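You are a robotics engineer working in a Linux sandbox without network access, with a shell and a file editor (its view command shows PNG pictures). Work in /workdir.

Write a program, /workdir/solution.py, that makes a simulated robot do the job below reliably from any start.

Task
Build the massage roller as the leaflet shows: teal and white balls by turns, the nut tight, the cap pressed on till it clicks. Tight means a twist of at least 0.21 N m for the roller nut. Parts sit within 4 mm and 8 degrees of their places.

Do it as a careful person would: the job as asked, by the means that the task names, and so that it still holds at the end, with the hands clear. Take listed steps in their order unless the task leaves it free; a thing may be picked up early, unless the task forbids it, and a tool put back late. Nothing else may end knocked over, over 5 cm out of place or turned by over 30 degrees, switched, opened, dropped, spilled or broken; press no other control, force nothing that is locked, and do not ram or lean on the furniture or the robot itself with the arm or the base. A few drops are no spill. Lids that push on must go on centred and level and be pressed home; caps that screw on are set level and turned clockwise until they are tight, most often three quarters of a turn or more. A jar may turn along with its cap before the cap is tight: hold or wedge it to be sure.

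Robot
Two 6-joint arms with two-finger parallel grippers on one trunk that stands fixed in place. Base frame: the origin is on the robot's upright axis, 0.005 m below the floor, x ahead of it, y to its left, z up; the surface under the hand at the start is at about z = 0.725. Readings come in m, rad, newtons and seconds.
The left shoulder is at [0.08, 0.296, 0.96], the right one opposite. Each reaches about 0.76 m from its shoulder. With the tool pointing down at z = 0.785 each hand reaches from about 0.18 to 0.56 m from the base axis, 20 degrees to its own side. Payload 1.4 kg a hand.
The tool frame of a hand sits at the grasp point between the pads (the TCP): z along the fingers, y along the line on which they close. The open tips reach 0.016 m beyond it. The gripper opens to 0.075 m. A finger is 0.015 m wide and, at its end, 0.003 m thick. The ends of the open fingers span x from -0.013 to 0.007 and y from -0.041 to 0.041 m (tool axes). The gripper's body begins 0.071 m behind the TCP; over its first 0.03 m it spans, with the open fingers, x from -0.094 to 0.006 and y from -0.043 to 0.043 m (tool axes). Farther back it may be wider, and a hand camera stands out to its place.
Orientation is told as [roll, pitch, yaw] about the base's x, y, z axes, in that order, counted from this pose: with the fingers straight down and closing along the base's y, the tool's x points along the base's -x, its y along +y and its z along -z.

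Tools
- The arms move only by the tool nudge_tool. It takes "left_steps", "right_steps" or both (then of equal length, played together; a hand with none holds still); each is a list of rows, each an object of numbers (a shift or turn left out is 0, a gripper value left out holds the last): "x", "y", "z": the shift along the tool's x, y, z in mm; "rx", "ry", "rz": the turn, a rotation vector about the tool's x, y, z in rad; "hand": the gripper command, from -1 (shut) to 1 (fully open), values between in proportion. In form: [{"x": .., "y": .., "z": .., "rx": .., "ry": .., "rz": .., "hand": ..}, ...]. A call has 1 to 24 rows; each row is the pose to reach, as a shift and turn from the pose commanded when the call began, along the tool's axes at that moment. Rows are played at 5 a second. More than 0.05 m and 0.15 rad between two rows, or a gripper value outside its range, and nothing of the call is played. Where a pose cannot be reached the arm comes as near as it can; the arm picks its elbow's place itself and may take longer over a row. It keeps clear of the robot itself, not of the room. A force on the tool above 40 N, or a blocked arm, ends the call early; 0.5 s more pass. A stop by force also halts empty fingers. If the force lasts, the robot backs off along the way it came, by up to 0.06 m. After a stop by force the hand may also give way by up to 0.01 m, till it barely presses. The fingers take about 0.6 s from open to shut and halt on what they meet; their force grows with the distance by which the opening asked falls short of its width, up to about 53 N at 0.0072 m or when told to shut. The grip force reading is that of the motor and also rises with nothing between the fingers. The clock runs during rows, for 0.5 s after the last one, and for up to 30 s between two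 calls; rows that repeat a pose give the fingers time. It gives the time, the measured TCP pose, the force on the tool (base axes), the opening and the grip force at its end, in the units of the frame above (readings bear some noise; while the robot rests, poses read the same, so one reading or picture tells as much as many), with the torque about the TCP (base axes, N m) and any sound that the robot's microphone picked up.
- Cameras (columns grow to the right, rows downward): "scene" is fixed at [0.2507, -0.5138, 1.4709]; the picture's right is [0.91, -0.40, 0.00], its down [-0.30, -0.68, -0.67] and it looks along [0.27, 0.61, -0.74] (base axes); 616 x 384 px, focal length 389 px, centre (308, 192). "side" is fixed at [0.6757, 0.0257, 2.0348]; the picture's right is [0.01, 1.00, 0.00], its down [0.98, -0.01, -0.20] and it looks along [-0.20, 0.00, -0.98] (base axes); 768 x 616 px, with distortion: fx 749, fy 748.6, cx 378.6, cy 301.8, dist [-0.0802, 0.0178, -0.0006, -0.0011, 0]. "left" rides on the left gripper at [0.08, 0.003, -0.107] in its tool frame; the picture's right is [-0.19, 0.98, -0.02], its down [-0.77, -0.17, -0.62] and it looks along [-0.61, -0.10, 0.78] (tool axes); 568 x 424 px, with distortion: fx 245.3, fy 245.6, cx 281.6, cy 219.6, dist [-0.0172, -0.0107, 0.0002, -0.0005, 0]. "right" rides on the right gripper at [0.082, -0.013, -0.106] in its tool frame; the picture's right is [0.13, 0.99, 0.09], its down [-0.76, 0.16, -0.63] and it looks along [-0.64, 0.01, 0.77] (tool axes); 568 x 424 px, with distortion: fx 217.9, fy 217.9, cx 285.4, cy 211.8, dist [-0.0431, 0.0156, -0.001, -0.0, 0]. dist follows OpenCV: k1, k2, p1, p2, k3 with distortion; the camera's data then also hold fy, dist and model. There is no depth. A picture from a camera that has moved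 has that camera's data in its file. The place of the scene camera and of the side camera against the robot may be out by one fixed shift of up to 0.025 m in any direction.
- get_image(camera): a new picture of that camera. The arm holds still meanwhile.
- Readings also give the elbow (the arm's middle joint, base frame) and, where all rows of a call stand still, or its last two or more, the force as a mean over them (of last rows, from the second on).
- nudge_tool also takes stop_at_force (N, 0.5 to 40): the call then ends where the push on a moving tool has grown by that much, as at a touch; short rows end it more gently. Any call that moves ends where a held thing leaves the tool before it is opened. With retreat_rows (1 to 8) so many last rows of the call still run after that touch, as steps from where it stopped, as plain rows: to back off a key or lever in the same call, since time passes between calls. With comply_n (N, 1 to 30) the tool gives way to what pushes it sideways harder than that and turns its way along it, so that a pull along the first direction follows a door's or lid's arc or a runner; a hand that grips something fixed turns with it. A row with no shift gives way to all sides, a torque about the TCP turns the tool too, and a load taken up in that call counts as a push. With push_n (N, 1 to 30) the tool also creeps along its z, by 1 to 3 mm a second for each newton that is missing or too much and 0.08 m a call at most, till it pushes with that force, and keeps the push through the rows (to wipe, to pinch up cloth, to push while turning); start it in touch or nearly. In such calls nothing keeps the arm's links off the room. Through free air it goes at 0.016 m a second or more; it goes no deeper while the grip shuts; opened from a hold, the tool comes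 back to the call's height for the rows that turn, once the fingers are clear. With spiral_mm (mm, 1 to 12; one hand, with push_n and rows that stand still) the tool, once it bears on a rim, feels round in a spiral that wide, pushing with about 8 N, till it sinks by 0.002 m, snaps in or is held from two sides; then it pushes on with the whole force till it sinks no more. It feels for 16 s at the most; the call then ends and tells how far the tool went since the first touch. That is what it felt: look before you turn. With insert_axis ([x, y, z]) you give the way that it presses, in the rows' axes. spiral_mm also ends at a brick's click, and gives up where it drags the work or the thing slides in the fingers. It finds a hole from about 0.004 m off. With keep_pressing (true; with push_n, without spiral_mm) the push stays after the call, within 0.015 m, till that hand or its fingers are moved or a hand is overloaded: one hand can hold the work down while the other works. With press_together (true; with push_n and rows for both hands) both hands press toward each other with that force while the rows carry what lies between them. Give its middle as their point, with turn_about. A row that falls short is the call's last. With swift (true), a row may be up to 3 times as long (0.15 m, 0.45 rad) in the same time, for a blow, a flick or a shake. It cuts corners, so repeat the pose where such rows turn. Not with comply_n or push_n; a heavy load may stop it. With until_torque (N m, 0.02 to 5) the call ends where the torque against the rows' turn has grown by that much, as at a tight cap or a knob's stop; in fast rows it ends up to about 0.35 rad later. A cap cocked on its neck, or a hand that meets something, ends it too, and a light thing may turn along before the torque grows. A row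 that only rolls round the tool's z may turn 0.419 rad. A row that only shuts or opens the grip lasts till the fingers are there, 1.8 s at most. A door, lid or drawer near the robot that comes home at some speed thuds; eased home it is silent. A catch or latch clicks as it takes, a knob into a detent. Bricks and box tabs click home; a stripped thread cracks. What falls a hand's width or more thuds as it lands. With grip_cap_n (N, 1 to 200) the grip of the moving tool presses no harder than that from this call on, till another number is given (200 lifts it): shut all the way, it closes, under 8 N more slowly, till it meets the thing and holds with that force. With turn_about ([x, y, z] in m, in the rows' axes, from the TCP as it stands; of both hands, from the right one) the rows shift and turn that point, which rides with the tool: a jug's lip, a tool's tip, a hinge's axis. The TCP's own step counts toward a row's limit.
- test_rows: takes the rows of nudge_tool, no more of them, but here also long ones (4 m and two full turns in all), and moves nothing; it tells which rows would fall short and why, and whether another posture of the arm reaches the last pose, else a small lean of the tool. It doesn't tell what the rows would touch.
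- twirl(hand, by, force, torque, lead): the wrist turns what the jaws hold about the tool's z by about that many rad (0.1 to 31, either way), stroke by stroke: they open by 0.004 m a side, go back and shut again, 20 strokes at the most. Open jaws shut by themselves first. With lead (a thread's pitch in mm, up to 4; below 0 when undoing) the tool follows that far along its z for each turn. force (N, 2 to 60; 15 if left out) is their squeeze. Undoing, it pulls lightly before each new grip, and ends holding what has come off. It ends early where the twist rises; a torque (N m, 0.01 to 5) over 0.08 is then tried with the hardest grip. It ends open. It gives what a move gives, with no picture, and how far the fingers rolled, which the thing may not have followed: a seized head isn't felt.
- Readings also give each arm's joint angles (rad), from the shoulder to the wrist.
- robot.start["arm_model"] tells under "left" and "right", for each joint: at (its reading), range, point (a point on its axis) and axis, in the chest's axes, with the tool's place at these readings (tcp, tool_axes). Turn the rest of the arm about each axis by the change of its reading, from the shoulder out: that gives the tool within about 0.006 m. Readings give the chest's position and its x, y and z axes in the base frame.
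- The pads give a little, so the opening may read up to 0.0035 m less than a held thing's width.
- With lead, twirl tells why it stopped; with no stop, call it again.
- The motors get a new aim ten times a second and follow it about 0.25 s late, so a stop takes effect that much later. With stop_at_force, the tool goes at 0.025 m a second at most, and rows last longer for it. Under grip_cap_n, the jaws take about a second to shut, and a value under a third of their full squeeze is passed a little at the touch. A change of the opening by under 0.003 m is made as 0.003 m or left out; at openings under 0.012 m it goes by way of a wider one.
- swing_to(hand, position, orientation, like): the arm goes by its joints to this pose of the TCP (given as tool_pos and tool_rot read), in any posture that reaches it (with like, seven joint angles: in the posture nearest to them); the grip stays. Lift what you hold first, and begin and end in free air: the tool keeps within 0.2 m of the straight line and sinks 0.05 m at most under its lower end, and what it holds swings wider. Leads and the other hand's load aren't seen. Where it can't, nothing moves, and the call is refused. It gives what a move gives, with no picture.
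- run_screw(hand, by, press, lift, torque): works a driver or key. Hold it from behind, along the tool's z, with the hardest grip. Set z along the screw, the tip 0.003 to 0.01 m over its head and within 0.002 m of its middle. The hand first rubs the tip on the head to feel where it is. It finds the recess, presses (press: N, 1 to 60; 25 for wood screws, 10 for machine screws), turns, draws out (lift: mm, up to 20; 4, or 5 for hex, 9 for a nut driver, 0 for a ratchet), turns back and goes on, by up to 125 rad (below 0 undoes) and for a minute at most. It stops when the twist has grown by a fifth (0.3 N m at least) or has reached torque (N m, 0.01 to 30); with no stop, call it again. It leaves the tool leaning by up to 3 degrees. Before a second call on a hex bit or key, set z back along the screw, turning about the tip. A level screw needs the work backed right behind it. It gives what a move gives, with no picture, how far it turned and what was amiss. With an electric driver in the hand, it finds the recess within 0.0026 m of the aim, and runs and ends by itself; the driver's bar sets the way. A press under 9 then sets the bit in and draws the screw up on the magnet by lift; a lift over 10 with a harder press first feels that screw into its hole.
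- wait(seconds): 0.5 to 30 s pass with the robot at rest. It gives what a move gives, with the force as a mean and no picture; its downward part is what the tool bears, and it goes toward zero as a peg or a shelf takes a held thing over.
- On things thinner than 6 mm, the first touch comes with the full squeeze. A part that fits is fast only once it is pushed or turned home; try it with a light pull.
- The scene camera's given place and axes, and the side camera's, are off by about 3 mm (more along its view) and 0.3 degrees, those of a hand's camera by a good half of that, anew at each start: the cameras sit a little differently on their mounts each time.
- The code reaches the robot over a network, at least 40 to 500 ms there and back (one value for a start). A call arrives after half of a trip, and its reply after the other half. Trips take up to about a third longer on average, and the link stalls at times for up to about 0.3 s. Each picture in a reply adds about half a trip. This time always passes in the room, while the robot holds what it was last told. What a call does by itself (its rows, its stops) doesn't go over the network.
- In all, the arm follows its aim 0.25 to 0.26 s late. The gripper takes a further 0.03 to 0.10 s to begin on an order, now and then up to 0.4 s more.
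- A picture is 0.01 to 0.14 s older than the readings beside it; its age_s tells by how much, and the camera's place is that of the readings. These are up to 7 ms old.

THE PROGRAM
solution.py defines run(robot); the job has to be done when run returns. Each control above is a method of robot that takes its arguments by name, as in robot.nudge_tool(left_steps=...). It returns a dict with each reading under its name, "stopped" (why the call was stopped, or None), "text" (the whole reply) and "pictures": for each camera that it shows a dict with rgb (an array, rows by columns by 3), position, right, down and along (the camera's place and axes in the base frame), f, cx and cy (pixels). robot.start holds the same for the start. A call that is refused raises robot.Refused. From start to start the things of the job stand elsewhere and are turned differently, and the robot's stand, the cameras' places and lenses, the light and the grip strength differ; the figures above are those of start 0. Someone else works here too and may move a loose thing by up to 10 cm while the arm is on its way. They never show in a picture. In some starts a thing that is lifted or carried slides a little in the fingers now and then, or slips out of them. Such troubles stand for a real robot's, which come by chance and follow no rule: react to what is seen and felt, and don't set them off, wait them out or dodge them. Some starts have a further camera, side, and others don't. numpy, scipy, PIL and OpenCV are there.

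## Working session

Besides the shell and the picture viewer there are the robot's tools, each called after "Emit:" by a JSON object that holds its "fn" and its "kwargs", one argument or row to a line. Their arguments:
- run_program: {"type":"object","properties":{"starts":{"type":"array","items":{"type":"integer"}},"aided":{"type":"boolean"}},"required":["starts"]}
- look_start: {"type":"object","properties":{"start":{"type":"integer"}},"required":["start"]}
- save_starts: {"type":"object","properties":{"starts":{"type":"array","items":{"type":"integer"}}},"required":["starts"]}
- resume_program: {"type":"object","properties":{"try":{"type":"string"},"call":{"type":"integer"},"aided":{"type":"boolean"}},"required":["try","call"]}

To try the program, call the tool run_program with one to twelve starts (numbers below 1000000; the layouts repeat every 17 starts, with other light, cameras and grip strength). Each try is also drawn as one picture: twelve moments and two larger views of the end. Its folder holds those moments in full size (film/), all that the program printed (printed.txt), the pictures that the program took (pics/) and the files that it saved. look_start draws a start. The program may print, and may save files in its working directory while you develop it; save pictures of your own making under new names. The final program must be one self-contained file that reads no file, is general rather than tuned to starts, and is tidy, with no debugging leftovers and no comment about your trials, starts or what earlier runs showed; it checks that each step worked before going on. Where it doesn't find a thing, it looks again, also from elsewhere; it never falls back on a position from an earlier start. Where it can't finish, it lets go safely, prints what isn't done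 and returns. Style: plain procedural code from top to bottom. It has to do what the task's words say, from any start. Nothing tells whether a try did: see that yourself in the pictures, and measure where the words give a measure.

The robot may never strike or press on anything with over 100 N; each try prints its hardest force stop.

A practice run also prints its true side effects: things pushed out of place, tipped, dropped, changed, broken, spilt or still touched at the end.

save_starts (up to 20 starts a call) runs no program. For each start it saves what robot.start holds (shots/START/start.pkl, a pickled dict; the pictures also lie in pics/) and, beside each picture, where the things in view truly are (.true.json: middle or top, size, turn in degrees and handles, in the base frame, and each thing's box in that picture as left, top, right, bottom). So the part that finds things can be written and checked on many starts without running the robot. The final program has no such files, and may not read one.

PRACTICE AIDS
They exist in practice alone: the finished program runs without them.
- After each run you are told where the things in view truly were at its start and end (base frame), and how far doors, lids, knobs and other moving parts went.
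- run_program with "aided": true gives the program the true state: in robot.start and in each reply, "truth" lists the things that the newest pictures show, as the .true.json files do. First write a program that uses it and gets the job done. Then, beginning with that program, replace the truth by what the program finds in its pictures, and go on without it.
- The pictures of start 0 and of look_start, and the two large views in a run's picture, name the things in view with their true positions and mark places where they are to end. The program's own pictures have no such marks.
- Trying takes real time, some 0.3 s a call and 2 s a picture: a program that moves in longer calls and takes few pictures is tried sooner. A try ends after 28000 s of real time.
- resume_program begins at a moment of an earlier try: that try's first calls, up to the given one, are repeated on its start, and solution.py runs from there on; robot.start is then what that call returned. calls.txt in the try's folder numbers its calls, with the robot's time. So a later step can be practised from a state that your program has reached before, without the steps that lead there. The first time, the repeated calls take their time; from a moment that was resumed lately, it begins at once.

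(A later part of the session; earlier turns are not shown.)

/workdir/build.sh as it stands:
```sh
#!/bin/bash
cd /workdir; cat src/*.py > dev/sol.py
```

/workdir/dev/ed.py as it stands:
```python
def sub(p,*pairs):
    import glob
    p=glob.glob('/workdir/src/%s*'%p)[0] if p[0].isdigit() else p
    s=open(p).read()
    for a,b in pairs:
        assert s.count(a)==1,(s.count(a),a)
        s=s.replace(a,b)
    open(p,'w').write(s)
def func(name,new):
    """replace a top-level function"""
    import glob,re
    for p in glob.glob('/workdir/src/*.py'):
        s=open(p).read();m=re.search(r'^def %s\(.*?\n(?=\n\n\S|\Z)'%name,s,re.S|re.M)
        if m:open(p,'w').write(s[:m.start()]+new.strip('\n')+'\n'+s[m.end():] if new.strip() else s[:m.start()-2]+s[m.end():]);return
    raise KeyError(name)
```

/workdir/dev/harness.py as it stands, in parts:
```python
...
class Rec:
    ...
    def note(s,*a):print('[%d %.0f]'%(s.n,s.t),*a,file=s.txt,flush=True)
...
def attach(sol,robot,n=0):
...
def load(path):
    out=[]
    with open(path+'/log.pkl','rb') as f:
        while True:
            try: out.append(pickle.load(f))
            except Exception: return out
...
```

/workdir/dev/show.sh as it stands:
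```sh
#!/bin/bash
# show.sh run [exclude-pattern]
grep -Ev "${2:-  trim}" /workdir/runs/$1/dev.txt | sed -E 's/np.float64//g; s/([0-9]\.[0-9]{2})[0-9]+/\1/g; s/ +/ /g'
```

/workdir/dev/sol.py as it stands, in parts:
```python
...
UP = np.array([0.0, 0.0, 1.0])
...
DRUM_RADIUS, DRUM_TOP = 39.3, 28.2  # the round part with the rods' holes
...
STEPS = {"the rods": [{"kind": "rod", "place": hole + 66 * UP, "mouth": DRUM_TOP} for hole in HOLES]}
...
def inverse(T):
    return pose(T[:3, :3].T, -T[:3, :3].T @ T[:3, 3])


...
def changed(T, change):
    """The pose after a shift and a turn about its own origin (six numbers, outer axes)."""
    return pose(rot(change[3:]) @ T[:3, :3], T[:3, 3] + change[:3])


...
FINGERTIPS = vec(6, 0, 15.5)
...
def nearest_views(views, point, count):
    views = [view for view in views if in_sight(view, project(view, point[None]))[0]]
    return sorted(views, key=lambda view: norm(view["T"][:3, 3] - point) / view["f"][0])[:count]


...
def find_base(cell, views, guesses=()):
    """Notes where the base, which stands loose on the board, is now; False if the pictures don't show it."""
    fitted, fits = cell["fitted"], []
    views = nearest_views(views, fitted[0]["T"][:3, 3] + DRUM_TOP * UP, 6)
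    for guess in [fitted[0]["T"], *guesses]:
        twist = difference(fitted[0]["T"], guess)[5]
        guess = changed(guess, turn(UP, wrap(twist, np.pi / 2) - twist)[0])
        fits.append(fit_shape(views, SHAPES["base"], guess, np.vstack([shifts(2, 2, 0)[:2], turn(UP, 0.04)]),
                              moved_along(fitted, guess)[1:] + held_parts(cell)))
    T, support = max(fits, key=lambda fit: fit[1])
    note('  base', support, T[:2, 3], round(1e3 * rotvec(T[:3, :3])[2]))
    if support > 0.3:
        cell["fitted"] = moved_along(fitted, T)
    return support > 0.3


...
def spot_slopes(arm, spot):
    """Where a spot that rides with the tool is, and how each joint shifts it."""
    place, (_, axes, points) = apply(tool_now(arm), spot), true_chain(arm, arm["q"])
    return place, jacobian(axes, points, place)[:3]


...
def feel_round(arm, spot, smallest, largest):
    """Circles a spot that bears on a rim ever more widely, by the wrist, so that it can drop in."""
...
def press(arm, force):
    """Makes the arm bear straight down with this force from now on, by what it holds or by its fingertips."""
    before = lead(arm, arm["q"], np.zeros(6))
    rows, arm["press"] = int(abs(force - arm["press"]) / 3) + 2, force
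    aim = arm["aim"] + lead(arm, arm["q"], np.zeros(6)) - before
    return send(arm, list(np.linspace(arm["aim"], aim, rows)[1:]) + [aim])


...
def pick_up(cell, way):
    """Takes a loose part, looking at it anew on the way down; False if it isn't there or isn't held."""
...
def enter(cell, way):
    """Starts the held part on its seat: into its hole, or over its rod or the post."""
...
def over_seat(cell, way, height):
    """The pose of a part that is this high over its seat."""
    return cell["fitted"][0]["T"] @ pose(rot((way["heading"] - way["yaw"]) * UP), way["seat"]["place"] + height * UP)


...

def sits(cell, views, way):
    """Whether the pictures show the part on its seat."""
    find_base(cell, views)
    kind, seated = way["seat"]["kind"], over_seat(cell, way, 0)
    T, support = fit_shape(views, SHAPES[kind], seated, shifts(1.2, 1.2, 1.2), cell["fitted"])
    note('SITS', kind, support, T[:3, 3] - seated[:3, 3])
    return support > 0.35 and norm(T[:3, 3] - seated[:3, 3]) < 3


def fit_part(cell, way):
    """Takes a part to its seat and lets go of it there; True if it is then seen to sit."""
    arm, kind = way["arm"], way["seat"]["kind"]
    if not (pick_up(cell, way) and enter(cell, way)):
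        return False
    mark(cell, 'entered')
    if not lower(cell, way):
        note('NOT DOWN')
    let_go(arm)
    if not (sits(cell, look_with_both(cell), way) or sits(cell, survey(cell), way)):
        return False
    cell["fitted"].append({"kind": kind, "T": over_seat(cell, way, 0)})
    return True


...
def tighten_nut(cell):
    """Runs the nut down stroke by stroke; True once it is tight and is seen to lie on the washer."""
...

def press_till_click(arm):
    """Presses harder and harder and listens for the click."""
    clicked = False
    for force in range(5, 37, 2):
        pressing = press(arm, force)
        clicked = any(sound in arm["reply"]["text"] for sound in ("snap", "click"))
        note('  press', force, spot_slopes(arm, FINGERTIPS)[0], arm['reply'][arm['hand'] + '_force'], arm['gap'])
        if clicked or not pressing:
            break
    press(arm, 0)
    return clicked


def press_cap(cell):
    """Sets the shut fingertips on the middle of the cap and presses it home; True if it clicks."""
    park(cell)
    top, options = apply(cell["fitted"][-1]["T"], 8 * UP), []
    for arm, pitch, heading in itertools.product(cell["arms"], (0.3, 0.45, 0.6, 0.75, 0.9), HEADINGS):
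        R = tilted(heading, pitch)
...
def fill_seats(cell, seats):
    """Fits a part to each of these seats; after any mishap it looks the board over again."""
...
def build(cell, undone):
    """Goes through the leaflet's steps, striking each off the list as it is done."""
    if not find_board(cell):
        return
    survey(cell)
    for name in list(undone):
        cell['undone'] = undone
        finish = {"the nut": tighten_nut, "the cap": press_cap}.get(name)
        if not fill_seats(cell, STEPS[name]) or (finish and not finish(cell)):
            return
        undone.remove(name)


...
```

View /workdir/v/a.png

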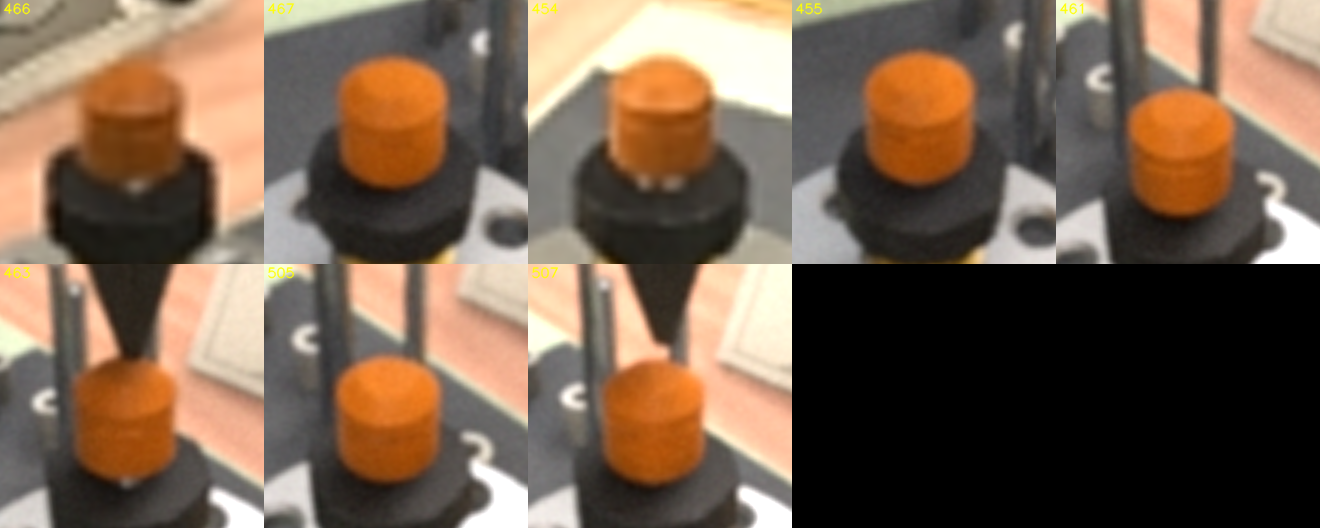

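```bash
cd /workdir; python3 - <<'E'
import sys;sys.path.insert(0,'dev')
from ed import *
sub('35',('''    views = nearest_views(views, fitted[0]["T"][:3, 3] + DRUM_TOP * UP, 6)
''','''    views = nearest_views(views, fitted[0]["T"][:3, 3], 6) if len(views) > 6 else views
'''))
func('press_till_click','')
sub('70',('''def sits(cell''','''def press_till_click(arm):
    """Presses harder and harder, rocking a little toward the end, and listens for the cap's click."""
    heard = ""
    for force in range(5, 33, 3):
        pressing = press(arm, force)
        heard = arm["reply"]["text"]
        if pressing and force > 24:
            pressing = feel_round(arm, FINGERTIPS, 1, 3)
            heard += arm["reply"]["text"]
        note('  press', force, spot_slopes(arm, FINGERTIPS)[0], arm['reply'][arm['hand'] + '_force'], arm['gap'])
        if "snap" in heard or "click" in heard or not pressing:
            break
    press(arm, 0)
    heard += arm["reply"]["text"]
    return "snap" in heard or "click" in heard


def sits(cell'''),('''        note('NOT DOWN')
''','''        note('NOT DOWN')
    clicked = kind == "cap" and press_till_click(arm)
'''),('''"T": over_seat(cell, way, 0)})''','''"T": over_seat(cell, way, 0), "clicked": clicked})'''),
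('''        finish = {"the nut": tighten_nut, "the cap": press_cap}.get(name)
        if not fill_seats(cell, STEPS[name]) or (finish and not finish(cell)):
            return
''','''        if not fill_seats(cell, STEPS[name]):
            return
        if name == "the nut" and not tighten_nut(cell):
            return
        if name == "the cap" and not (cell["fitted"][-1]["clicked"] or press_cap(cell)):
            return
'''),('''    if not (pick_up(cell, way) and enter(cell, way)):
        return False
    mark(cell, 'entered')
''','''    if not (pick_up(cell, way) and enter(cell, way)):
        return False
'''))
E
./build.sh; dev/show.sh 013_start8 | grep PLAN; cat > solution.py <<'E'
import sys,os,resource;sys.path.insert(0,'/workdir/dev')
import harness,sol
from sol import *
def run(robot):
    R=harness.attach(sol,robot);note=R.note
    for k in list(STEPS)[:4]:del STEPS[k]
    sol.run(R)
E
cat > dev/t19.py <<'E'
from viz import *
import harness as H,time,sol,json,glob
sol.note=lambda *a:0
c0=[x for t,n,x in H.load('runs/012_start6') if t=='state'][0]
print([(p['kind'][:2],p['T'][:2,3].round()) for p in c0['loose'] if p['kind'] in('cap','nut','washer','disc')])
for a in c0['arms']:print(inverse(changed(a['base'],a['errors'][:6]))[:3,3])
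E
python3 dev/t19.py; ls dev
```

```text
[36 71] PLAN right disc [ 120.16 -214.33 14.75] [ 0. 0. 125.] [0.45 0.16 0.16 5. 2.8 ]
[75 153] PLAN right washer [ -0.48 -115.06 4.43] [ 0. 0. 135.] [0.3 0.63 0.63 5. 4.83]
[103 205] PLAN right nut [ 27.35 -158.35 11.04] [ 0. 0. 150.] [0.45 0.47 0.63 5. 3.02]
[('di', array([  94., -142.])), ('ca', array([  -3., -286.])), ('wa', array([ -58., -236.])), ('nu', array([  -6., -133.]))]
[473.94 -16.05 709.67]
[467.96  -3.63 712.31]
B.pkl
F.pkl
P_010_start3.pkl
P_010_start5.pkl
V4.pkl
VS.pkl
__pycache__
an1.py
an2.py
an3.py
ba.py
ed.py
harness.py
init.py
kin.py
rect.py
rob.py
show.sh
sol.py
t1.py
t10.py
t11.py
t12.py
t13.py
t14.py
t15.py
t16.py
t17.py
t18.py
t19.py
t2.py
t20.py
t21.py
t22.py
t23.py
t24.py
t25.py
t3.py
t4.py
t5.py
t6.py
t7.py
t8.py
t9.py
trk.py
viz.py
```

Emit:
{"fn": "run_program", "kwargs": {
  "starts": [1,2,4]
}}

```text
start 1: the program ran to its end; ended at 860 s after 520 calls; force stops 0; side effects: none; picture: runs/022_start1/film.png
truly, at the start (base frame, m): steel rod middle [0.654, 0.15, 0.772], turned -66.0 degrees; steel rod middle [0.647, 0.129, 0.772], turned -80.0 degrees; steel rod middle [0.64, 0.074, 0.772], turned 142.0 degrees; steel rod middle [0.627, 0.031, 0.772], turned 78.0 degrees; massage ball middle [0.538, 0.16, 0.732], turned -144.0 degrees; massage ball middle [0.482, 0.061, 0.732], turned -163.0 degrees; massage ball middle [0.445, 0.114, 0.732], turned -29.0 degrees; massage ball middle [0.501, -0.235, 0.732], turned -28.0 degrees; massage ball middle [0.419, 0.182, 0.732], turned -46.0 degrees; massage ball middle [0.469, -0.266, 0.732], turned -153.0 degrees; massage ball middle [0.338, -0.309, 0.724], turned 124.0 degrees; massage ball middle [0.433, -0.155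, 0.732], turned 150.0 degrees; massage ball middle [0.507, -0.141, 0.732], turned 36.0 degrees; massage ball middle [0.319, -0.2, 0.724], turned 14.0 degrees; massage ball middle [0.416, -0.043, 0.732], turned -64.0 degrees; massage ball middle [0.49, 0.113, 0.732], turned -45.0 degrees
truly, at the end (base frame, m): steel rod middle [0.655, 0.15, 0.772], turned -66.0 degrees; steel rod middle [0.648, 0.129, 0.772], turned -80.0 degrees; steel rod middle [0.64, 0.074, 0.772], turned 142.0 degrees; steel rod middle [0.628, 0.031, 0.772], turned 78.0 degrees; massage ball middle [0.539, 0.16, 0.732], turned -144.0 degrees; massage ball middle [0.482, 0.061, 0.732], turned -163.0 degrees; massage ball middle [0.446, 0.115, 0.732], turned -29.0 degrees; massage ball middle [0.501, -0.235, 0.732], turned -28.0 degrees; massage ball middle [0.419, 0.183, 0.732], turned -46.0 degrees; massage ball middle [0.469, -0.265, 0.732], turned -153.0 degrees; massage ball middle [0.338, -0.309, 0.724], turned 124.0 degrees; massage ball middle [0.433, -0.155, 0.732], turned 150.0 degrees; massage ball middle [0.507, -0.14, 0.732], turned 36.0 degrees; massage ball middle [0.319, -0.2, 0.724], turned 14.0 degrees; massage ball middle [0.417, -0.043, 0.732], turned -64.0 degrees; massage ball middle [0.491, 0.114, 0.732], turned -45.0 degrees
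The massage roller is built.

start 2: the program ran to its end; ended at 1018 s after 530 calls; force stops 0; side effects: none; picture: runs/022_start2/film.png
truly, at the start (base frame, m): steel rod middle [0.648, 0.196, 0.781], turned -68.0 degrees; steel rod middle [0.656, 0.14, 0.781], turned 9.0 degrees; steel rod middle [0.634, 0.107, 0.781], turned 69.0 degrees; steel rod middle [0.632, 0.073, 0.781], turned -96.0 degrees; massage ball middle [0.371, -0.196, 0.741], turned 139.0 degrees; massage ball middle [0.456, -0.294, 0.733], turned 6.0 degrees; massage ball middle [0.519, 0.17, 0.741], turned -95.0 degrees; massage ball middle [0.478, -0.173, 0.741], turned -19.0 degrees; massage ball middle [0.414, 0.202, 0.741], turned -160.0 degrees; massage ball middle [0.489, -0.096, 0.741], turned 36.0 degrees; massage ball middle [0.35, -0.284, 0.733], turned -40.0 degrees; massage ball middle [0.446, 0.238, 0.741], turned 132.0 degrees; massage ball middle [0.421, -0.132, 0.741], turned -26.0 degrees; massage ball middle [0.499, 0.223, 0.741], turned -112.0 degrees; massage ball middle [0.395, 0.102, 0.741], turned -162.0 degrees; massage ball middle [0.554, 0.085, 0.741], turned 134.0 degrees
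truly, at the end (base frame, m): steel rod middle [0.648, 0.196, 0.781], turned -68.0 degrees; steel rod middle [0.656, 0.14, 0.781], turned 9.0 degrees; steel rod middle [0.634, 0.107, 0.781], turned 69.0 degrees; steel rod middle [0.632, 0.073, 0.781], turned -96.0 degrees; massage ball middle [0.371, -0.196, 0.741], turned 139.0 degrees; massage ball middle [0.456, -0.294, 0.733], turned 6.0 degrees; massage ball middle [0.52, 0.169, 0.741], turned -95.0 degrees; massage ball middle [0.478, -0.173, 0.741], turned -19.0 degrees; massage ball middle [0.414, 0.202, 0.741], turned -160.0 degrees; massage ball middle [0.489, -0.096, 0.741], turned 36.0 degrees; massage ball middle [0.35, -0.284, 0.733], turned -40.0 degrees; massage ball middle [0.446, 0.238, 0.741], turned 132.0 degrees; massage ball middle [0.421, -0.132, 0.741], turned -26.0 degrees; massage ball middle [0.499, 0.223, 0.741], turned -112.0 degrees; massage ball middle [0.395, 0.102, 0.741], turned -162.0 degrees; massage ball middle [0.554, 0.085, 0.741], turned 134.0 degrees
The massage roller is built.

start 4: the program ran to its end; ended at 1456 s after 652 calls; force stops 0; side effects: none; picture: runs/022_start4/film.png
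truly, at the start (base frame, m): steel rod middle [0.641, 0.116, 0.772], turned 61.0 degrees; steel rod middle [0.651, 0.084, 0.772], turned -62.0 degrees; steel rod middle [0.672, 0.026, 0.772], turned 153.0 degrees; steel rod middle [0.646, -0.037, 0.772], turned -82.0 degrees; massage ball middle [0.55, 0.14, 0.733], turned 111.0 degrees; massage ball middle [0.475, -0.387, 0.725], turned 23.0 degrees; massage ball middle [0.508, 0.085, 0.733], turned 82.0 degrees; massage ball middle [0.414, 0.046, 0.733], turned 10.0 degrees; massage ball middle [0.521, 0.02, 0.733], turned 37.0 degrees; massage ball middle [0.484, -0.239, 0.733], turned 167.0 degrees; massage ball middle [0.33, -0.303, 0.725], turned 73.0 degrees; massage ball middle [0.422, -0.279, 0.733], turned -8.0 degrees; massage ball middle [0.43, 0.087, 0.733], turned -34.0 degrees; massage ball middle [0.442, 0.137, 0.733], turned 33.0 degrees; massage ball middle [0.516, -0.193, 0.733], turned -105.0 degrees; massage ball middle [0.345, -0.243, 0.725], turned 132.0 degrees
truly, at the end (base frame, m): steel rod middle [0.641, 0.115, 0.772], turned 61.0 degrees; steel rod middle [0.651, 0.083, 0.772], turned -62.0 degrees; steel rod middle [0.672, 0.026, 0.772], turned 153.0 degrees; steel rod middle [0.646, -0.038, 0.772], turned -82.0 degrees; massage ball middle [0.549, 0.139, 0.733], turned 111.0 degrees; massage ball middle [0.475, -0.387, 0.725], turned 23.0 degrees; massage ball middle [0.508, 0.085, 0.733], turned 82.0 degrees; massage ball middle [0.414, 0.045, 0.733], turned 9.0 degrees; massage ball middle [0.521, 0.019, 0.733], turned 37.0 degrees; massage ball middle [0.484, -0.239, 0.733], turned 167.0 degrees; massage ball middle [0.33, -0.303, 0.725], turned 73.0 degrees; massage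 ball middle [0.422, -0.28, 0.733], turned -8.0 degrees; massage ball middle [0.43, 0.086, 0.733], turned -34.0 degrees; massage ball middle [0.441, 0.137, 0.733], turned 33.0 degrees; massage ball middle [0.515, -0.194, 0.733], turned -105.0 degrees; massage ball middle [0.345, -0.243, 0.725], turned 132.0 degrees
The massage roller is built.
```

```bash
cd /workdir; for s in 1 2 4; do echo == $s; dev/show.sh 022_start$s '\]   |MARK|NUT|pick|trimmed|entered| gap' | sed 's/array//g' | cut -c1-150; done
```

```text
== 1
[39 77] SURVEY 13 20 [('di', 97, -227, 15, (1.0), (0.65)), ('te', -110, 165, 14, (1.0), (0.86)), ('te', -110, -105, 14, (1.0), (0.86)), ('te', -132, 7
[39 77] PLAN ('right', 'disc', ([ 97.29, -227.33, 14.86]), (0.99), ([ 0., 0., 125.]), ([ 0.6 , -1.26, 0.31, 5. , 2.91]))
[73 143] SITS disc 0.57 [-0.25 0.02 -0.05]
[77 154] PLAN ('right', 'washer', ([-92.35, 36.13, 4.05]), (1.0), ([ 0., 0., 135.]), ([0.45, 0.94, 0.63, 5. , 5.83]))
[123 219] SITS washer 0.66 [-0.81 -0.09 0.05]
[127 230] PLAN ('right', 'nut', ([ 15.2 , -149.62, 10.96]), (1.0), ([ 0. , 0. , 156.8]), ([0.6 , 1.26, 0.47, 5. , 3.42]))
[156 273] SITS nut 0.72 [-0.05 0.17 0.13]
[160 284] STROKES right 0.6 1.25 -0.31
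[453 752] PLAN ('right', 'cap', ([ -25.36, -283.05, 0.08]), (1.0), ([ 0. , 0. , 165.3]), ([0.6 , 0. , 0.47, 5. , 3.64]))
[466 774] SLID 0.60 0.55 [-0.67 0.04 -0.46 0. -0.07 -0. ]
[503 827] SITS cap 0.64 [-0.16 0.29 -0.01]
[513 846] ON CAP right 0.6 True [-1.28 -1.7 0.82]
[516 850] REPLY nudge_tool heard: snap
== 2
[39 86] SURVEY 13 20 [('di', 120, -226, 15, (1.0), (0.57)), ('te', -156, 101, 14, (1.0), (0.82)), ('te', -153, -198, 15, (1.0), (0.78)), ('te', -118, 
[39 86] PLAN ('right', 'disc', ([ 120.36, -225.9 , 14.68]), (0.99), ([ 0., 0., 125.]), ([0.6 , 0.31, 0.31, 5. , 3.01]))
[72 156] SITS disc 0.53 [-0.71 0.13 -0.11]
[76 170] PLAN ('right', 'washer', ([ -66.87, -223.3 , 4.21]), (1.0), ([ 0., 0., 135.]), ([0.6 , 0. , 0.31, 5. , 6.88]))
[81 180] MISHAP
[112 245] SURVEY 13 19 [('te', -156, 101, 14, (1.0), (0.84)), ('te', -153, -198, 15, (1.0), (0.77)), ('te', -109, -130, 15, (1.0), (0.74)), ('te', -11
[112 245] PLAN ('left', 'washer', ([ -91.2 , -178.14, 4.13]), (1.0), ([ 0., 0., 135.]), ([ 0.6 , -0.63, 0. , 5. , 7.33]))
[151 321] SITS washer 0.60 [-0.96 -0.31 -0.25]
[155 334] PLAN ('right', 'nut', ([ 14.66, -181.92, 10.87]), (1.0), ([ 0. , 0. , 156.8]), ([ 0.6 , -1.1 , 0.63, 5. , 3.47]))
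[191 398] FEEL (1.2, 3) [ -0.52 0.39 165.17]
[199 409] SITS nut 0.70 [-0.15 0.09 0.02]
[203 423] STROKES right 0.6 1.41 -0.15
[487 944] PLAN ('right', 'cap', ([ 16.56, -291.87, 0.5 ]), (1.0), ([ 0. , 0. , 165.3]), ([ 0.6 , -1.41, 0.47, 5. , 3.86]))
[521 999] REPLY nudge_tool heard: snap
[526 1005] SITS cap 0.68 [-0.3 -0.08 -0.58]
== 4
[39 94] SURVEY 13 20 [('di', 101, -259, 13, (1.0), (0.52)), ('te', -117, -183, 14, (1.0), (0.77)), ('te', -58, -139, 15, (1.0), (0.73)), ('te', -133, 
[39 94] PLAN ('right', 'disc', ([ 101.36, -259.35, 12.67]), (0.98), ([ 0., 0., 125.]), ([ 0.45, -1.26, 0.31, 5. , 2.99]))
[42 120] MISHAP
[73 192] SURVEY 13 20 [('di', 101, -259, 13, (1.0), (0.57)), ('te', -117, -183, 14, (1.0), (0.8)), ('te', -29, -91, 15, (1.0), (0.75)), ('te', -58, -1
[73 192] PLAN ('right', 'disc', ([ 101.4 , -259.35, 12.73]), (0.98), ([ 0., 0., 125.]), ([ 0.45, -1.26, 0.31, 5. , 3. ]))
[76 219] MISHAP
[107 291] SURVEY 13 20 [('di', 101, -259, 13, (1.0), (0.56)), ('te', -117, -183, 14, (1.0), (0.78)), ('te', -30, -91, 15, (1.0), (0.75)), ('te', -58, 
[107 291] PLAN ('right', 'disc', ([ 101.3 , -259.46, 12.81]), (0.98), ([ 0., 0., 125.]), ([ 0.45, -1.1 , 0.47, 5. , 3.05]))
[124 347] SLID 0.52 0.24 [ 4.2 0.4 -7.56 -0.02 -0.02 -0.03]
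[146 381] SITS disc 0.52 [-0.33 -0.37 -0.4 ]
[150 396] PLAN ('right', 'washer', ([-87.78, 11.13, 3.99]), (1.0), ([ 0., 0., 135.]), ([0.45, 1.41, 0.16, 5. , 6.1 ]))
[174 446] FEEL (1.2, 3) [ -2.17 -1.02 164.72]
[185 464] SITS washer 0.59 [-0.4 -0.74 -0.35]
[189 479] PLAN ('right', 'nut', ([ 7.96, -185.26, 10.74]), (1.0), ([ 0. , 0. , 156.8]), ([0.45, 0.94, 0.47, 5. , 2.47]))
[220 535] SITS nut 0.66 [-0.63 -0.09 0.28]
[224 550] STROKES right 0.6 1.57 -0.78
[466 1067] PLAN ('right', 'cap', ([ 9.71, -261. , 1.39]), (1.0), ([ 0. , 0. , 165.3]), ([ 0.45, -1.26, 0.63, 5. , 3.46]))
[486 1112] FEEL (1.2, 3) [ 0.09 -2.11 164.79]
[487 1117] FEEL (3, 5) [ 1.09 -1.53 164.88]
[490 1124] RETRY [ 2.42 -0.06 164.21] [ -0.39 -0.42 166.33]
[493 1127] SLID 0.60 0.49 [-1.26 -0.32 -0.84 -0. 0.24 0. ]
[499 1139] FEEL (1.2, 3) [ -0.72 1.02 166.7 ]
[500 1144] FEEL (3, 5) [ 1.42 2.08 166.45]
[505 1152] RETRY [ 4.09 2.74 160.27] [ -0.24 -0.72 166.19]
[519 1174] FEEL (1.2, 3) [ 0.29 0.14 167.74]
[523 1180] RETRY [ 3.89 2.84 159.91] [ -0.3 -0.49 166.26]
[533 1197] FEEL (1.2, 3) [ 0.47 -0.38 166.65]
[537 1203] RETRY [ 3.78 3.2 159.95] [ -0.74 -0.14 166.27]
[548 1222] FEEL (1.2, 3) [ -0.24 -0.54 166.69]
[550 1228] FEEL (3, 5) [ 3.27 1.67 164.7 ]
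[553 1233] RETRY [ 3.83 2.9 159.85] [ -0.58 -0.51 166.3 ]
[565 1251] FEEL (1.2, 3) [ -0.25 0.53 167.52]
[570 1259] RETRY [ 3.58 2.81 159.73] [ -0.46 -0.69 166.16]
[571 1263] MISHAP
[572 1269] SET DOWN [ 0.01 -0.01 1. -140.3 69.69 8.13]
[591 1318] REPLY nudge_tool left hand out of reach, approached as far as the arm can: row 12 (row 12: the arm would meet the robot's body; short by 0.
[612 1362] SURVEY 12 17 [('te', -117, -183, 15, (1.0), (0.77)), ('te', -29, -91, 15, (1.0), (0.75)), ('te', -58, -139, 15, (1.0), (0.73)), ('te', -133
[612 1362] PLAN ('right', 'cap', ([-144.31, 63.64, 8.3 ]), (1.0), ([ 0. , 0. , 165.3]), ([0.45, 0.94, 0.63, 5. , 3.25]))
[643 1434] REPLY nudge_tool heard: snap
[648 1441] SITS cap 0.65 [-0.07 0.64 -0.85]
```

```bash
cd /workdir; for s in 1 2 4; do echo == $s; dev/show.sh 022_start$s | grep NUT | awk '{printf "%s %s, ", $(NF-1), $NF}'; echo; dev/show.sh 022_start$s | grep ' turn' | awk '{printf "%s ", $5}'; echo;  dev/show.sh 022_start$s | grep -E ' turn' | tail -5; dev/show.sh 022_start$s | grep -E ' base' | sed -n '1p;$p'; dev/show.sh 022_start$s | grep -E ' press' | tail -3; done
```

```text
== 1
156.89] 0.59, 156.69] 0.58, 156.27] 0.60, 156.05] 0.58, 155.77] 0.60, 155.37] 0.55, ] 0.58, 154.85] 0.57, 154.57] 0.58, 154.34] 0.56, 154.19] 0.53, 153.56] 0.54, 153.16] 0.57, 152.96] 0.53, 152.66] 0.54, 152.19] 0.57, 151.97] 0.57, 151.57] 0.58, ] 0.55, 151.04] 0.53, 150.68] 0.51, 150.45] 0.54, 150.15] 0.51, 149.83] 0.60, 149.51] 0.58, 149.24] 0.69, 
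0.11 0.09 0.04 0.1 0.14 0.13 0.07 0.12 0.13 0.12 0.11 0.1 0.1 0.12 0.1 0.1 0.1 0.13 0.11 0.07 0.13 0.11 0.08 0.09 0.16 0.11 0.08 0.09 0.14 0.11 0.09 0.07 0.15 0.07 0.08 0.06 0.13 0.1 0.06 0.07 0.13 0.11 0.1 0.1 0.11 0.08 0.02 0.06 0.14 0.09 0.08 0.08 0.12 0.09 0.09 0.1 0.08 0.08 0.09 0.08 0.1 0.09 0.07 0.07 0.12 0.13 0.08 0.06 0.13 0.11 0.06 0.09 0.14 0.11 0.06 0.06 0.07 0.1 0.12 0.08 0.13 0.08 0.08 0.09 0.13 0.15 0.09 0.08 0.12 0.1 0.06 0.06 0.11 0.1 0.14 0.28 0.39 0.46 0.52 
[433 718] turn 0.07 0.14 [-3.9, -3.6, 14.2] [-4.72 -1.36 -4.17] 25.8
[434 720] turn -0.29 0.28 [-6.4, -4.6, 13.7] [-4.56 -0.68 -3.71] 25.8
[442 732] turn 1.2 0.39 [5.4, 0.4, 17.4] [-2.21 -0.78 -3.35] 25.8
[443 734] turn 1.11 0.46 [4.1, -0.1, 15.5] [-2.39 -0.97 -3.46] 25.8
[444 735] turn 1.02 0.52 [1.4, -1.5, 15.8] [-2.7 -1.19 -3.64] 25.8
[39 77] base 0.64 [-0.21 -0.08] 1
[507 839] base 0.67 [-0.11 0.25] 7
[514 848] press 5 [ -1.68 -2.33 172.73] [-7.9, -3.3, 7.6] 0.0
[515 849] press 8 [ -2.31 -2.24 171.97] [-7.3, -3.3, 11.2] 0.0
[516 850] press 11 [ -2.99 -2.28 171.47] [-5.3, -2.6, 13.4] 0.0
== 2
] 0.50, 157.11] 0.51, 156.57] 0.49, 156.27] 0.47, 156.01] 0.49, 155.54] 0.51, 155.19] 0.48, 154.86] 0.49, 154.57] 0.47, 154.29] 0.49, 153.92] 0.48, 153.65] 0.50, 153.28] 0.50, 152.98] 0.50, 152.65] 0.53, 152.21] 0.53, 151.92] 0.52, 151.63] 0.54, 151.22] 0.51, 150.88] 0.52, 150.49] 0.50, 150.13] 0.51, 149.97] 0.59, 149.62] 0.59, 149.28] 0.69, 
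0.13 0.08 0.11 0.09 0.07 0.15 0.1 0.09 0.12 0.1 0.08 0.1 0.13 0.12 0.1 0.11 0.07 0.12 0.12 0.1 0.12 0.11 0.09 0.1 0.12 0.14 0.08 0.1 0.13 0.1 0.06 0.11 0.13 0.14 0.14 0.12 0.1 0.12 0.07 0.09 0.12 0.12 0.12 0.09 0.09 0.11 0.09 0.06 0.09 0.14 0.08 0.08 0.1 0.11 0.12 0.11 0.09 0.15 0.09 0.1 0.1 0.15 0.11 0.1 0.15 0.08 0.09 0.1 0.1 0.14 0.09 0.11 0.1 0.08 0.13 0.12 0.13 0.11 0.11 0.11 0.1 0.12 0.11 0.12 0.14 0.11 0.13 0.12 0.11 0.16 0.14 0.08 0.13 0.22 0.31 0.4 0.53 
[473 916] turn 1.04 0.13 [2.7, 1.1, 15.0] [-3.43 -0.87 -5.01] 25.7
[474 918] turn 0.64 0.22 [4.0, 2.0, 15.7] [-3.89 -0.82 -5.47] 25.7
[475 920] turn 0.54 0.31 [1.5, -0.3, 14.5] [-4.44 -1.11 -5.69] 25.7
[476 921] turn 0.45 0.4 [-4.9, -4.4, 13.2] [-4.54 -1.1 -5.79] 25.7
[477 923] turn 0.36 0.53 [-4.0, -3.6, 12.8] [-4.63 -1.1 -5.68] 25.7
[39 86] base 0.58 [-0.15 -0.02] -3
[526 1005] base 0.53 [ 0.32 -0.43] 3
[519 996] press 5 [ -2.36 -1.89 158.63] [-9.7, -5.9, 4.6] 15.5
[520 998] press 8 [ -2.6 -1.61 157.99] [1.6, 0.3, 10.5] 15.5
[521 999] press 11 [ -3.28 -1.99 155.85] [-6.0, -3.0, 11.6] 15.5
== 4
] 0.52, 156.66] 0.51, 156.51] 0.52, 155.92] 0.50, 155.54] 0.49, 154.95] 0.48, 154.71] 0.49, 154.01] 0.48, 153.38] 0.49, 152.71] 0.48, 152.13] 0.52, 151.65] 0.53, ] 0.54, 150.84] 0.55, 150.51] 0.52, 150.12] 0.56, ] 0.54, 149.45] 0.63, 
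0.13 0.1 0.13 0.08 0.07 0.13 0.11 0.11 0.12 0.11 0.11 0.14 0.16 0.15 0.15 0.11 0.11 0.1 0.13 0.12 0.13 0.12 0.13 0.15 0.15 0.12 0.1 0.12 0.12 0.13 0.16 0.1 0.12 0.13 0.15 0.09 0.15 0.1 0.16 0.11 0.1 0.13 0.1 0.14 0.09 0.1 0.12 0.13 0.15 0.14 0.09 0.07 0.17 0.16 0.12 0.1 0.11 0.14 0.11 0.11 0.11 0.12 0.14 0.09 0.14 0.13 0.1 0.14 0.11 0.11 0.14 0.13 0.16 0.12 0.13 0.09 0.11 0.16 0.14 0.11 0.14 0.08 0.11 0.14 0.15 0.1 0.11 0.11 0.13 0.15 0.18 0.12 0.1 0.11 0.1 0.32 0.32 0.49 0.56 
[446 1023] turn -0.76 0.1 [-5.6, -4.3, 13.5] [-4.8 4.42 -5.74] 26.1
[454 1040] turn 1.22 0.32 [3.4, -0.6, 15.7] [-4.13 0.27 -5.41] 26.1
[455 1042] turn 1.11 0.32 [3.5, -0.8, 14.6] [-4.77 0.63 -5.36] 26.1
[456 1044] turn 1.02 0.49 [3.5, -1.2, 15.1] [-4.99 0.67 -5.42] 26.1
[457 1045] turn 0.93 0.56 [2.8, -1.1, 15.3] [-5.27 0.77 -5.57] 26.1
[39 94] base 0.59 [-0.03 0.05] -2
[648 1441] base 0.51 [-0.05 -0.97] -13
[641 1431] press 14 [ -5.05 -2.85 155.82] [-2.5, -1.1, 15.1] 15.5
[642 1432] press 17 [ -5.38 -3.28 154.79] [-3.3, -0.8, 17.5] 15.5
[643 1434] press 20 [ -6.55 -3.16 152.19] [-1.7, 0.3, 19.5] 15.5
```

```bash
cd /workdir && ls && wc -l src/*.py && cat build.sh && cat solution.py && cat dev/harness.py && cat dev/show.sh dev/ed.py
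```

```text
build.sh
crop.py
dev
mont.py
old
pics
runs
shots
solution.py
src
start0
v
   65 src/00_head.py
   81 src/10_geom.py
   88 src/20_kin.py
  192 src/30_pictures.py
  143 src/33_shapes.py
  234 src/35_find.py
   94 src/40_arms.py
   71 src/45_look.py
   60 src/47_space.py
  191 src/50_motion.py
   61 src/60_survey.py
  174 src/65_plan.py
  397 src/70_skills.py
 1851 total
#!/bin/bash
cd /workdir; cat src/*.py > dev/sol.py
import sys,os,resource;sys.path.insert(0,'/workdir/dev')
import harness,sol
from sol import *
def run(robot):
    R=harness.attach(sol,robot);note=R.note
    for k in list(STEPS)[:4]:del STEPS[k]
    sol.run(R)
"""recording wrapper for development runs"""
import os;os.environ['OMP_NUM_THREADS']=os.environ['OPENBLAS_NUM_THREADS']='1'
import pickle,time,sys,re,traceback
import numpy as np,cv2
cv2.setNumThreads(1)
np.set_printoptions(suppress=True,linewidth=200,precision=2)
KNOWN=re.compile(r'^(time_s|(left|right)_|chest |(left|right) joints allow)')
class Rec:
    def __init__(s,robot,n=0):
        s._r=robot;s.start=robot.start;s.Refused=robot.Refused;s.n=n;s.t=0;s.f=open('log.pkl','wb');s.txt=open('dev.txt','w')
    def note(s,*a):print('[%d %.0f]'%(s.n,s.t),*a,file=s.txt,flush=True)
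    def put(s,tag,x):pickle.dump((tag,s.n,x),s.f);s.f.flush()
    def __getattr__(s,name):
        def call(**kw):
            s.n+=1
            try:r=getattr(s._r,name)(**kw)
            except s.Refused as e:s.note('REFUSED',name,e);raise
            s.t=r.get('time_s',s.t);s.put('call',(name,kw,{k:v for k,v in r.items() if k!='pictures'}))
            extra=[l for l in r['text'].split('\n') if l.strip() and not KNOWN.match(l)]
            if extra and name!='get_image':s.note('REPLY',name,' | '.join(extra)[:400])
            return r
        return call
def small(v):
    return {k:x for k,x in v.items() if k not in('rgb','grey','free')}|{'free':cv2.imencode('.png',v['free'])[1]}
def state(cell):
    return {**{k:v for k,v in cell.items() if k not in('robot','views')},'arms':[{k:v for k,v in a.items() if k not in('robot','other')} for a in cell['arms']]}
def attach(sol,robot,n=0):
    R=Rec(robot,n);sol.note=R.note;sol.put=R.put
    def wrap(name):
        f=getattr(sol,name)
        def g(*a,**k):
            v=f(*a,**k)
            if v:v['n']=R.n;R.put('view',small(v))
            else:R.note('no view',name)
            return v
        setattr(sol,name,g)
    wrap('look');wrap('look_from_above')
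    sol.mark=lambda cell,tag='':(R.note('MARK',tag,'cpu %.0f'%time.process_time()),R.put('state',state(cell)))
    return R
def load(path):
    out=[]
    with open(path+'/log.pkl','rb') as f:
        while True:
            try: out.append(pickle.load(f))
            except Exception: return out
def full(v):
    v=dict(v);v['rgb']=np.float32(cv2.imread(v['file'])[...,::-1]);v['grey']=v['rgb']@np.float32([.3,.5,.2]);v['free']=cv2.imdecode(v['free'],0);return v
def views(path):
    import glob
    L=load(path);N=[n for t,n,x in L if t=='call' and x[0]=='get_image'];F=sorted(glob.glob(path+'/pics/*.png'),key=lambda f:int(os.path.basename(f).split('_')[0]))
    F=dict(zip(N,F[-len(N):]));return [dict(x,file=F[n]) for t,n,x in L if t=='view']
def restore(path,n,R):
    cell=[x for t,m,x in load(path) if t=='state' and m==n][-1];cell['robot']=R
    for a,b in zip(cell['arms'],cell['arms'][::-1]):a['robot']=R;a['other']=b
    return cell
def replay(sol,path,cell):
    import glob,json
    L=load(path);C=[(n,x) for t,n,x in L if t=='call'];N=[n for n,x in C if x[0]=='get_image']
    F=dict(zip(N,sorted(glob.glob(path+'/pics/*.png'),key=lambda f:int(os.path.basename(f).split('_')[0]))[-len(N):]));out=[]
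    class Fake:
        def get_image(s,camera):
            j=json.load(open(F[n][:-4]+'.json'));j['rgb']=cv2.imread(F[n])[...,::-1];return {'pictures':{camera:j}}
    cell['robot']=Fake()
    for n,x in C:
        if x[0]!='get_image':[sol.take_reading(a,x[2]) for a in cell['arms']]
        else:out.append(dict(sol.look(cell,cell['arms'][x[1]['camera']=='right']),n=n))
    return out
#!/bin/bash
# show.sh run [exclude-pattern]
grep -Ev "${2:-  trim}" /workdir/runs/$1/dev.txt | sed -E 's/np.float64//g; s/([0-9]\.[0-9]{2})[0-9]+/\1/g; s/ +/ /g'
def sub(p,*pairs):
    import glob
    p=glob.glob('/workdir/src/%s*'%p)[0] if p[0].isdigit() else p
    s=open(p).read()
    for a,b in pairs:
        assert s.count(a)==1,(s.count(a),a)
        s=s.replace(a,b)
    open(p,'w').write(s)
def func(name,new):
    """replace a top-level function"""
    import glob,re
    for p in glob.glob('/workdir/src/*.py'):
        s=open(p).read();m=re.search(r'^def %s\(.*?\n(?=\n\n\S|\Z)'%name,s,re.S|re.M)
        if m:open(p,'w').write(s[:m.start()]+new.strip('\n')+'\n'+s[m.end():] if new.strip() else s[:m.start()-2]+s[m.end():]);return
    raise KeyError(name)
```

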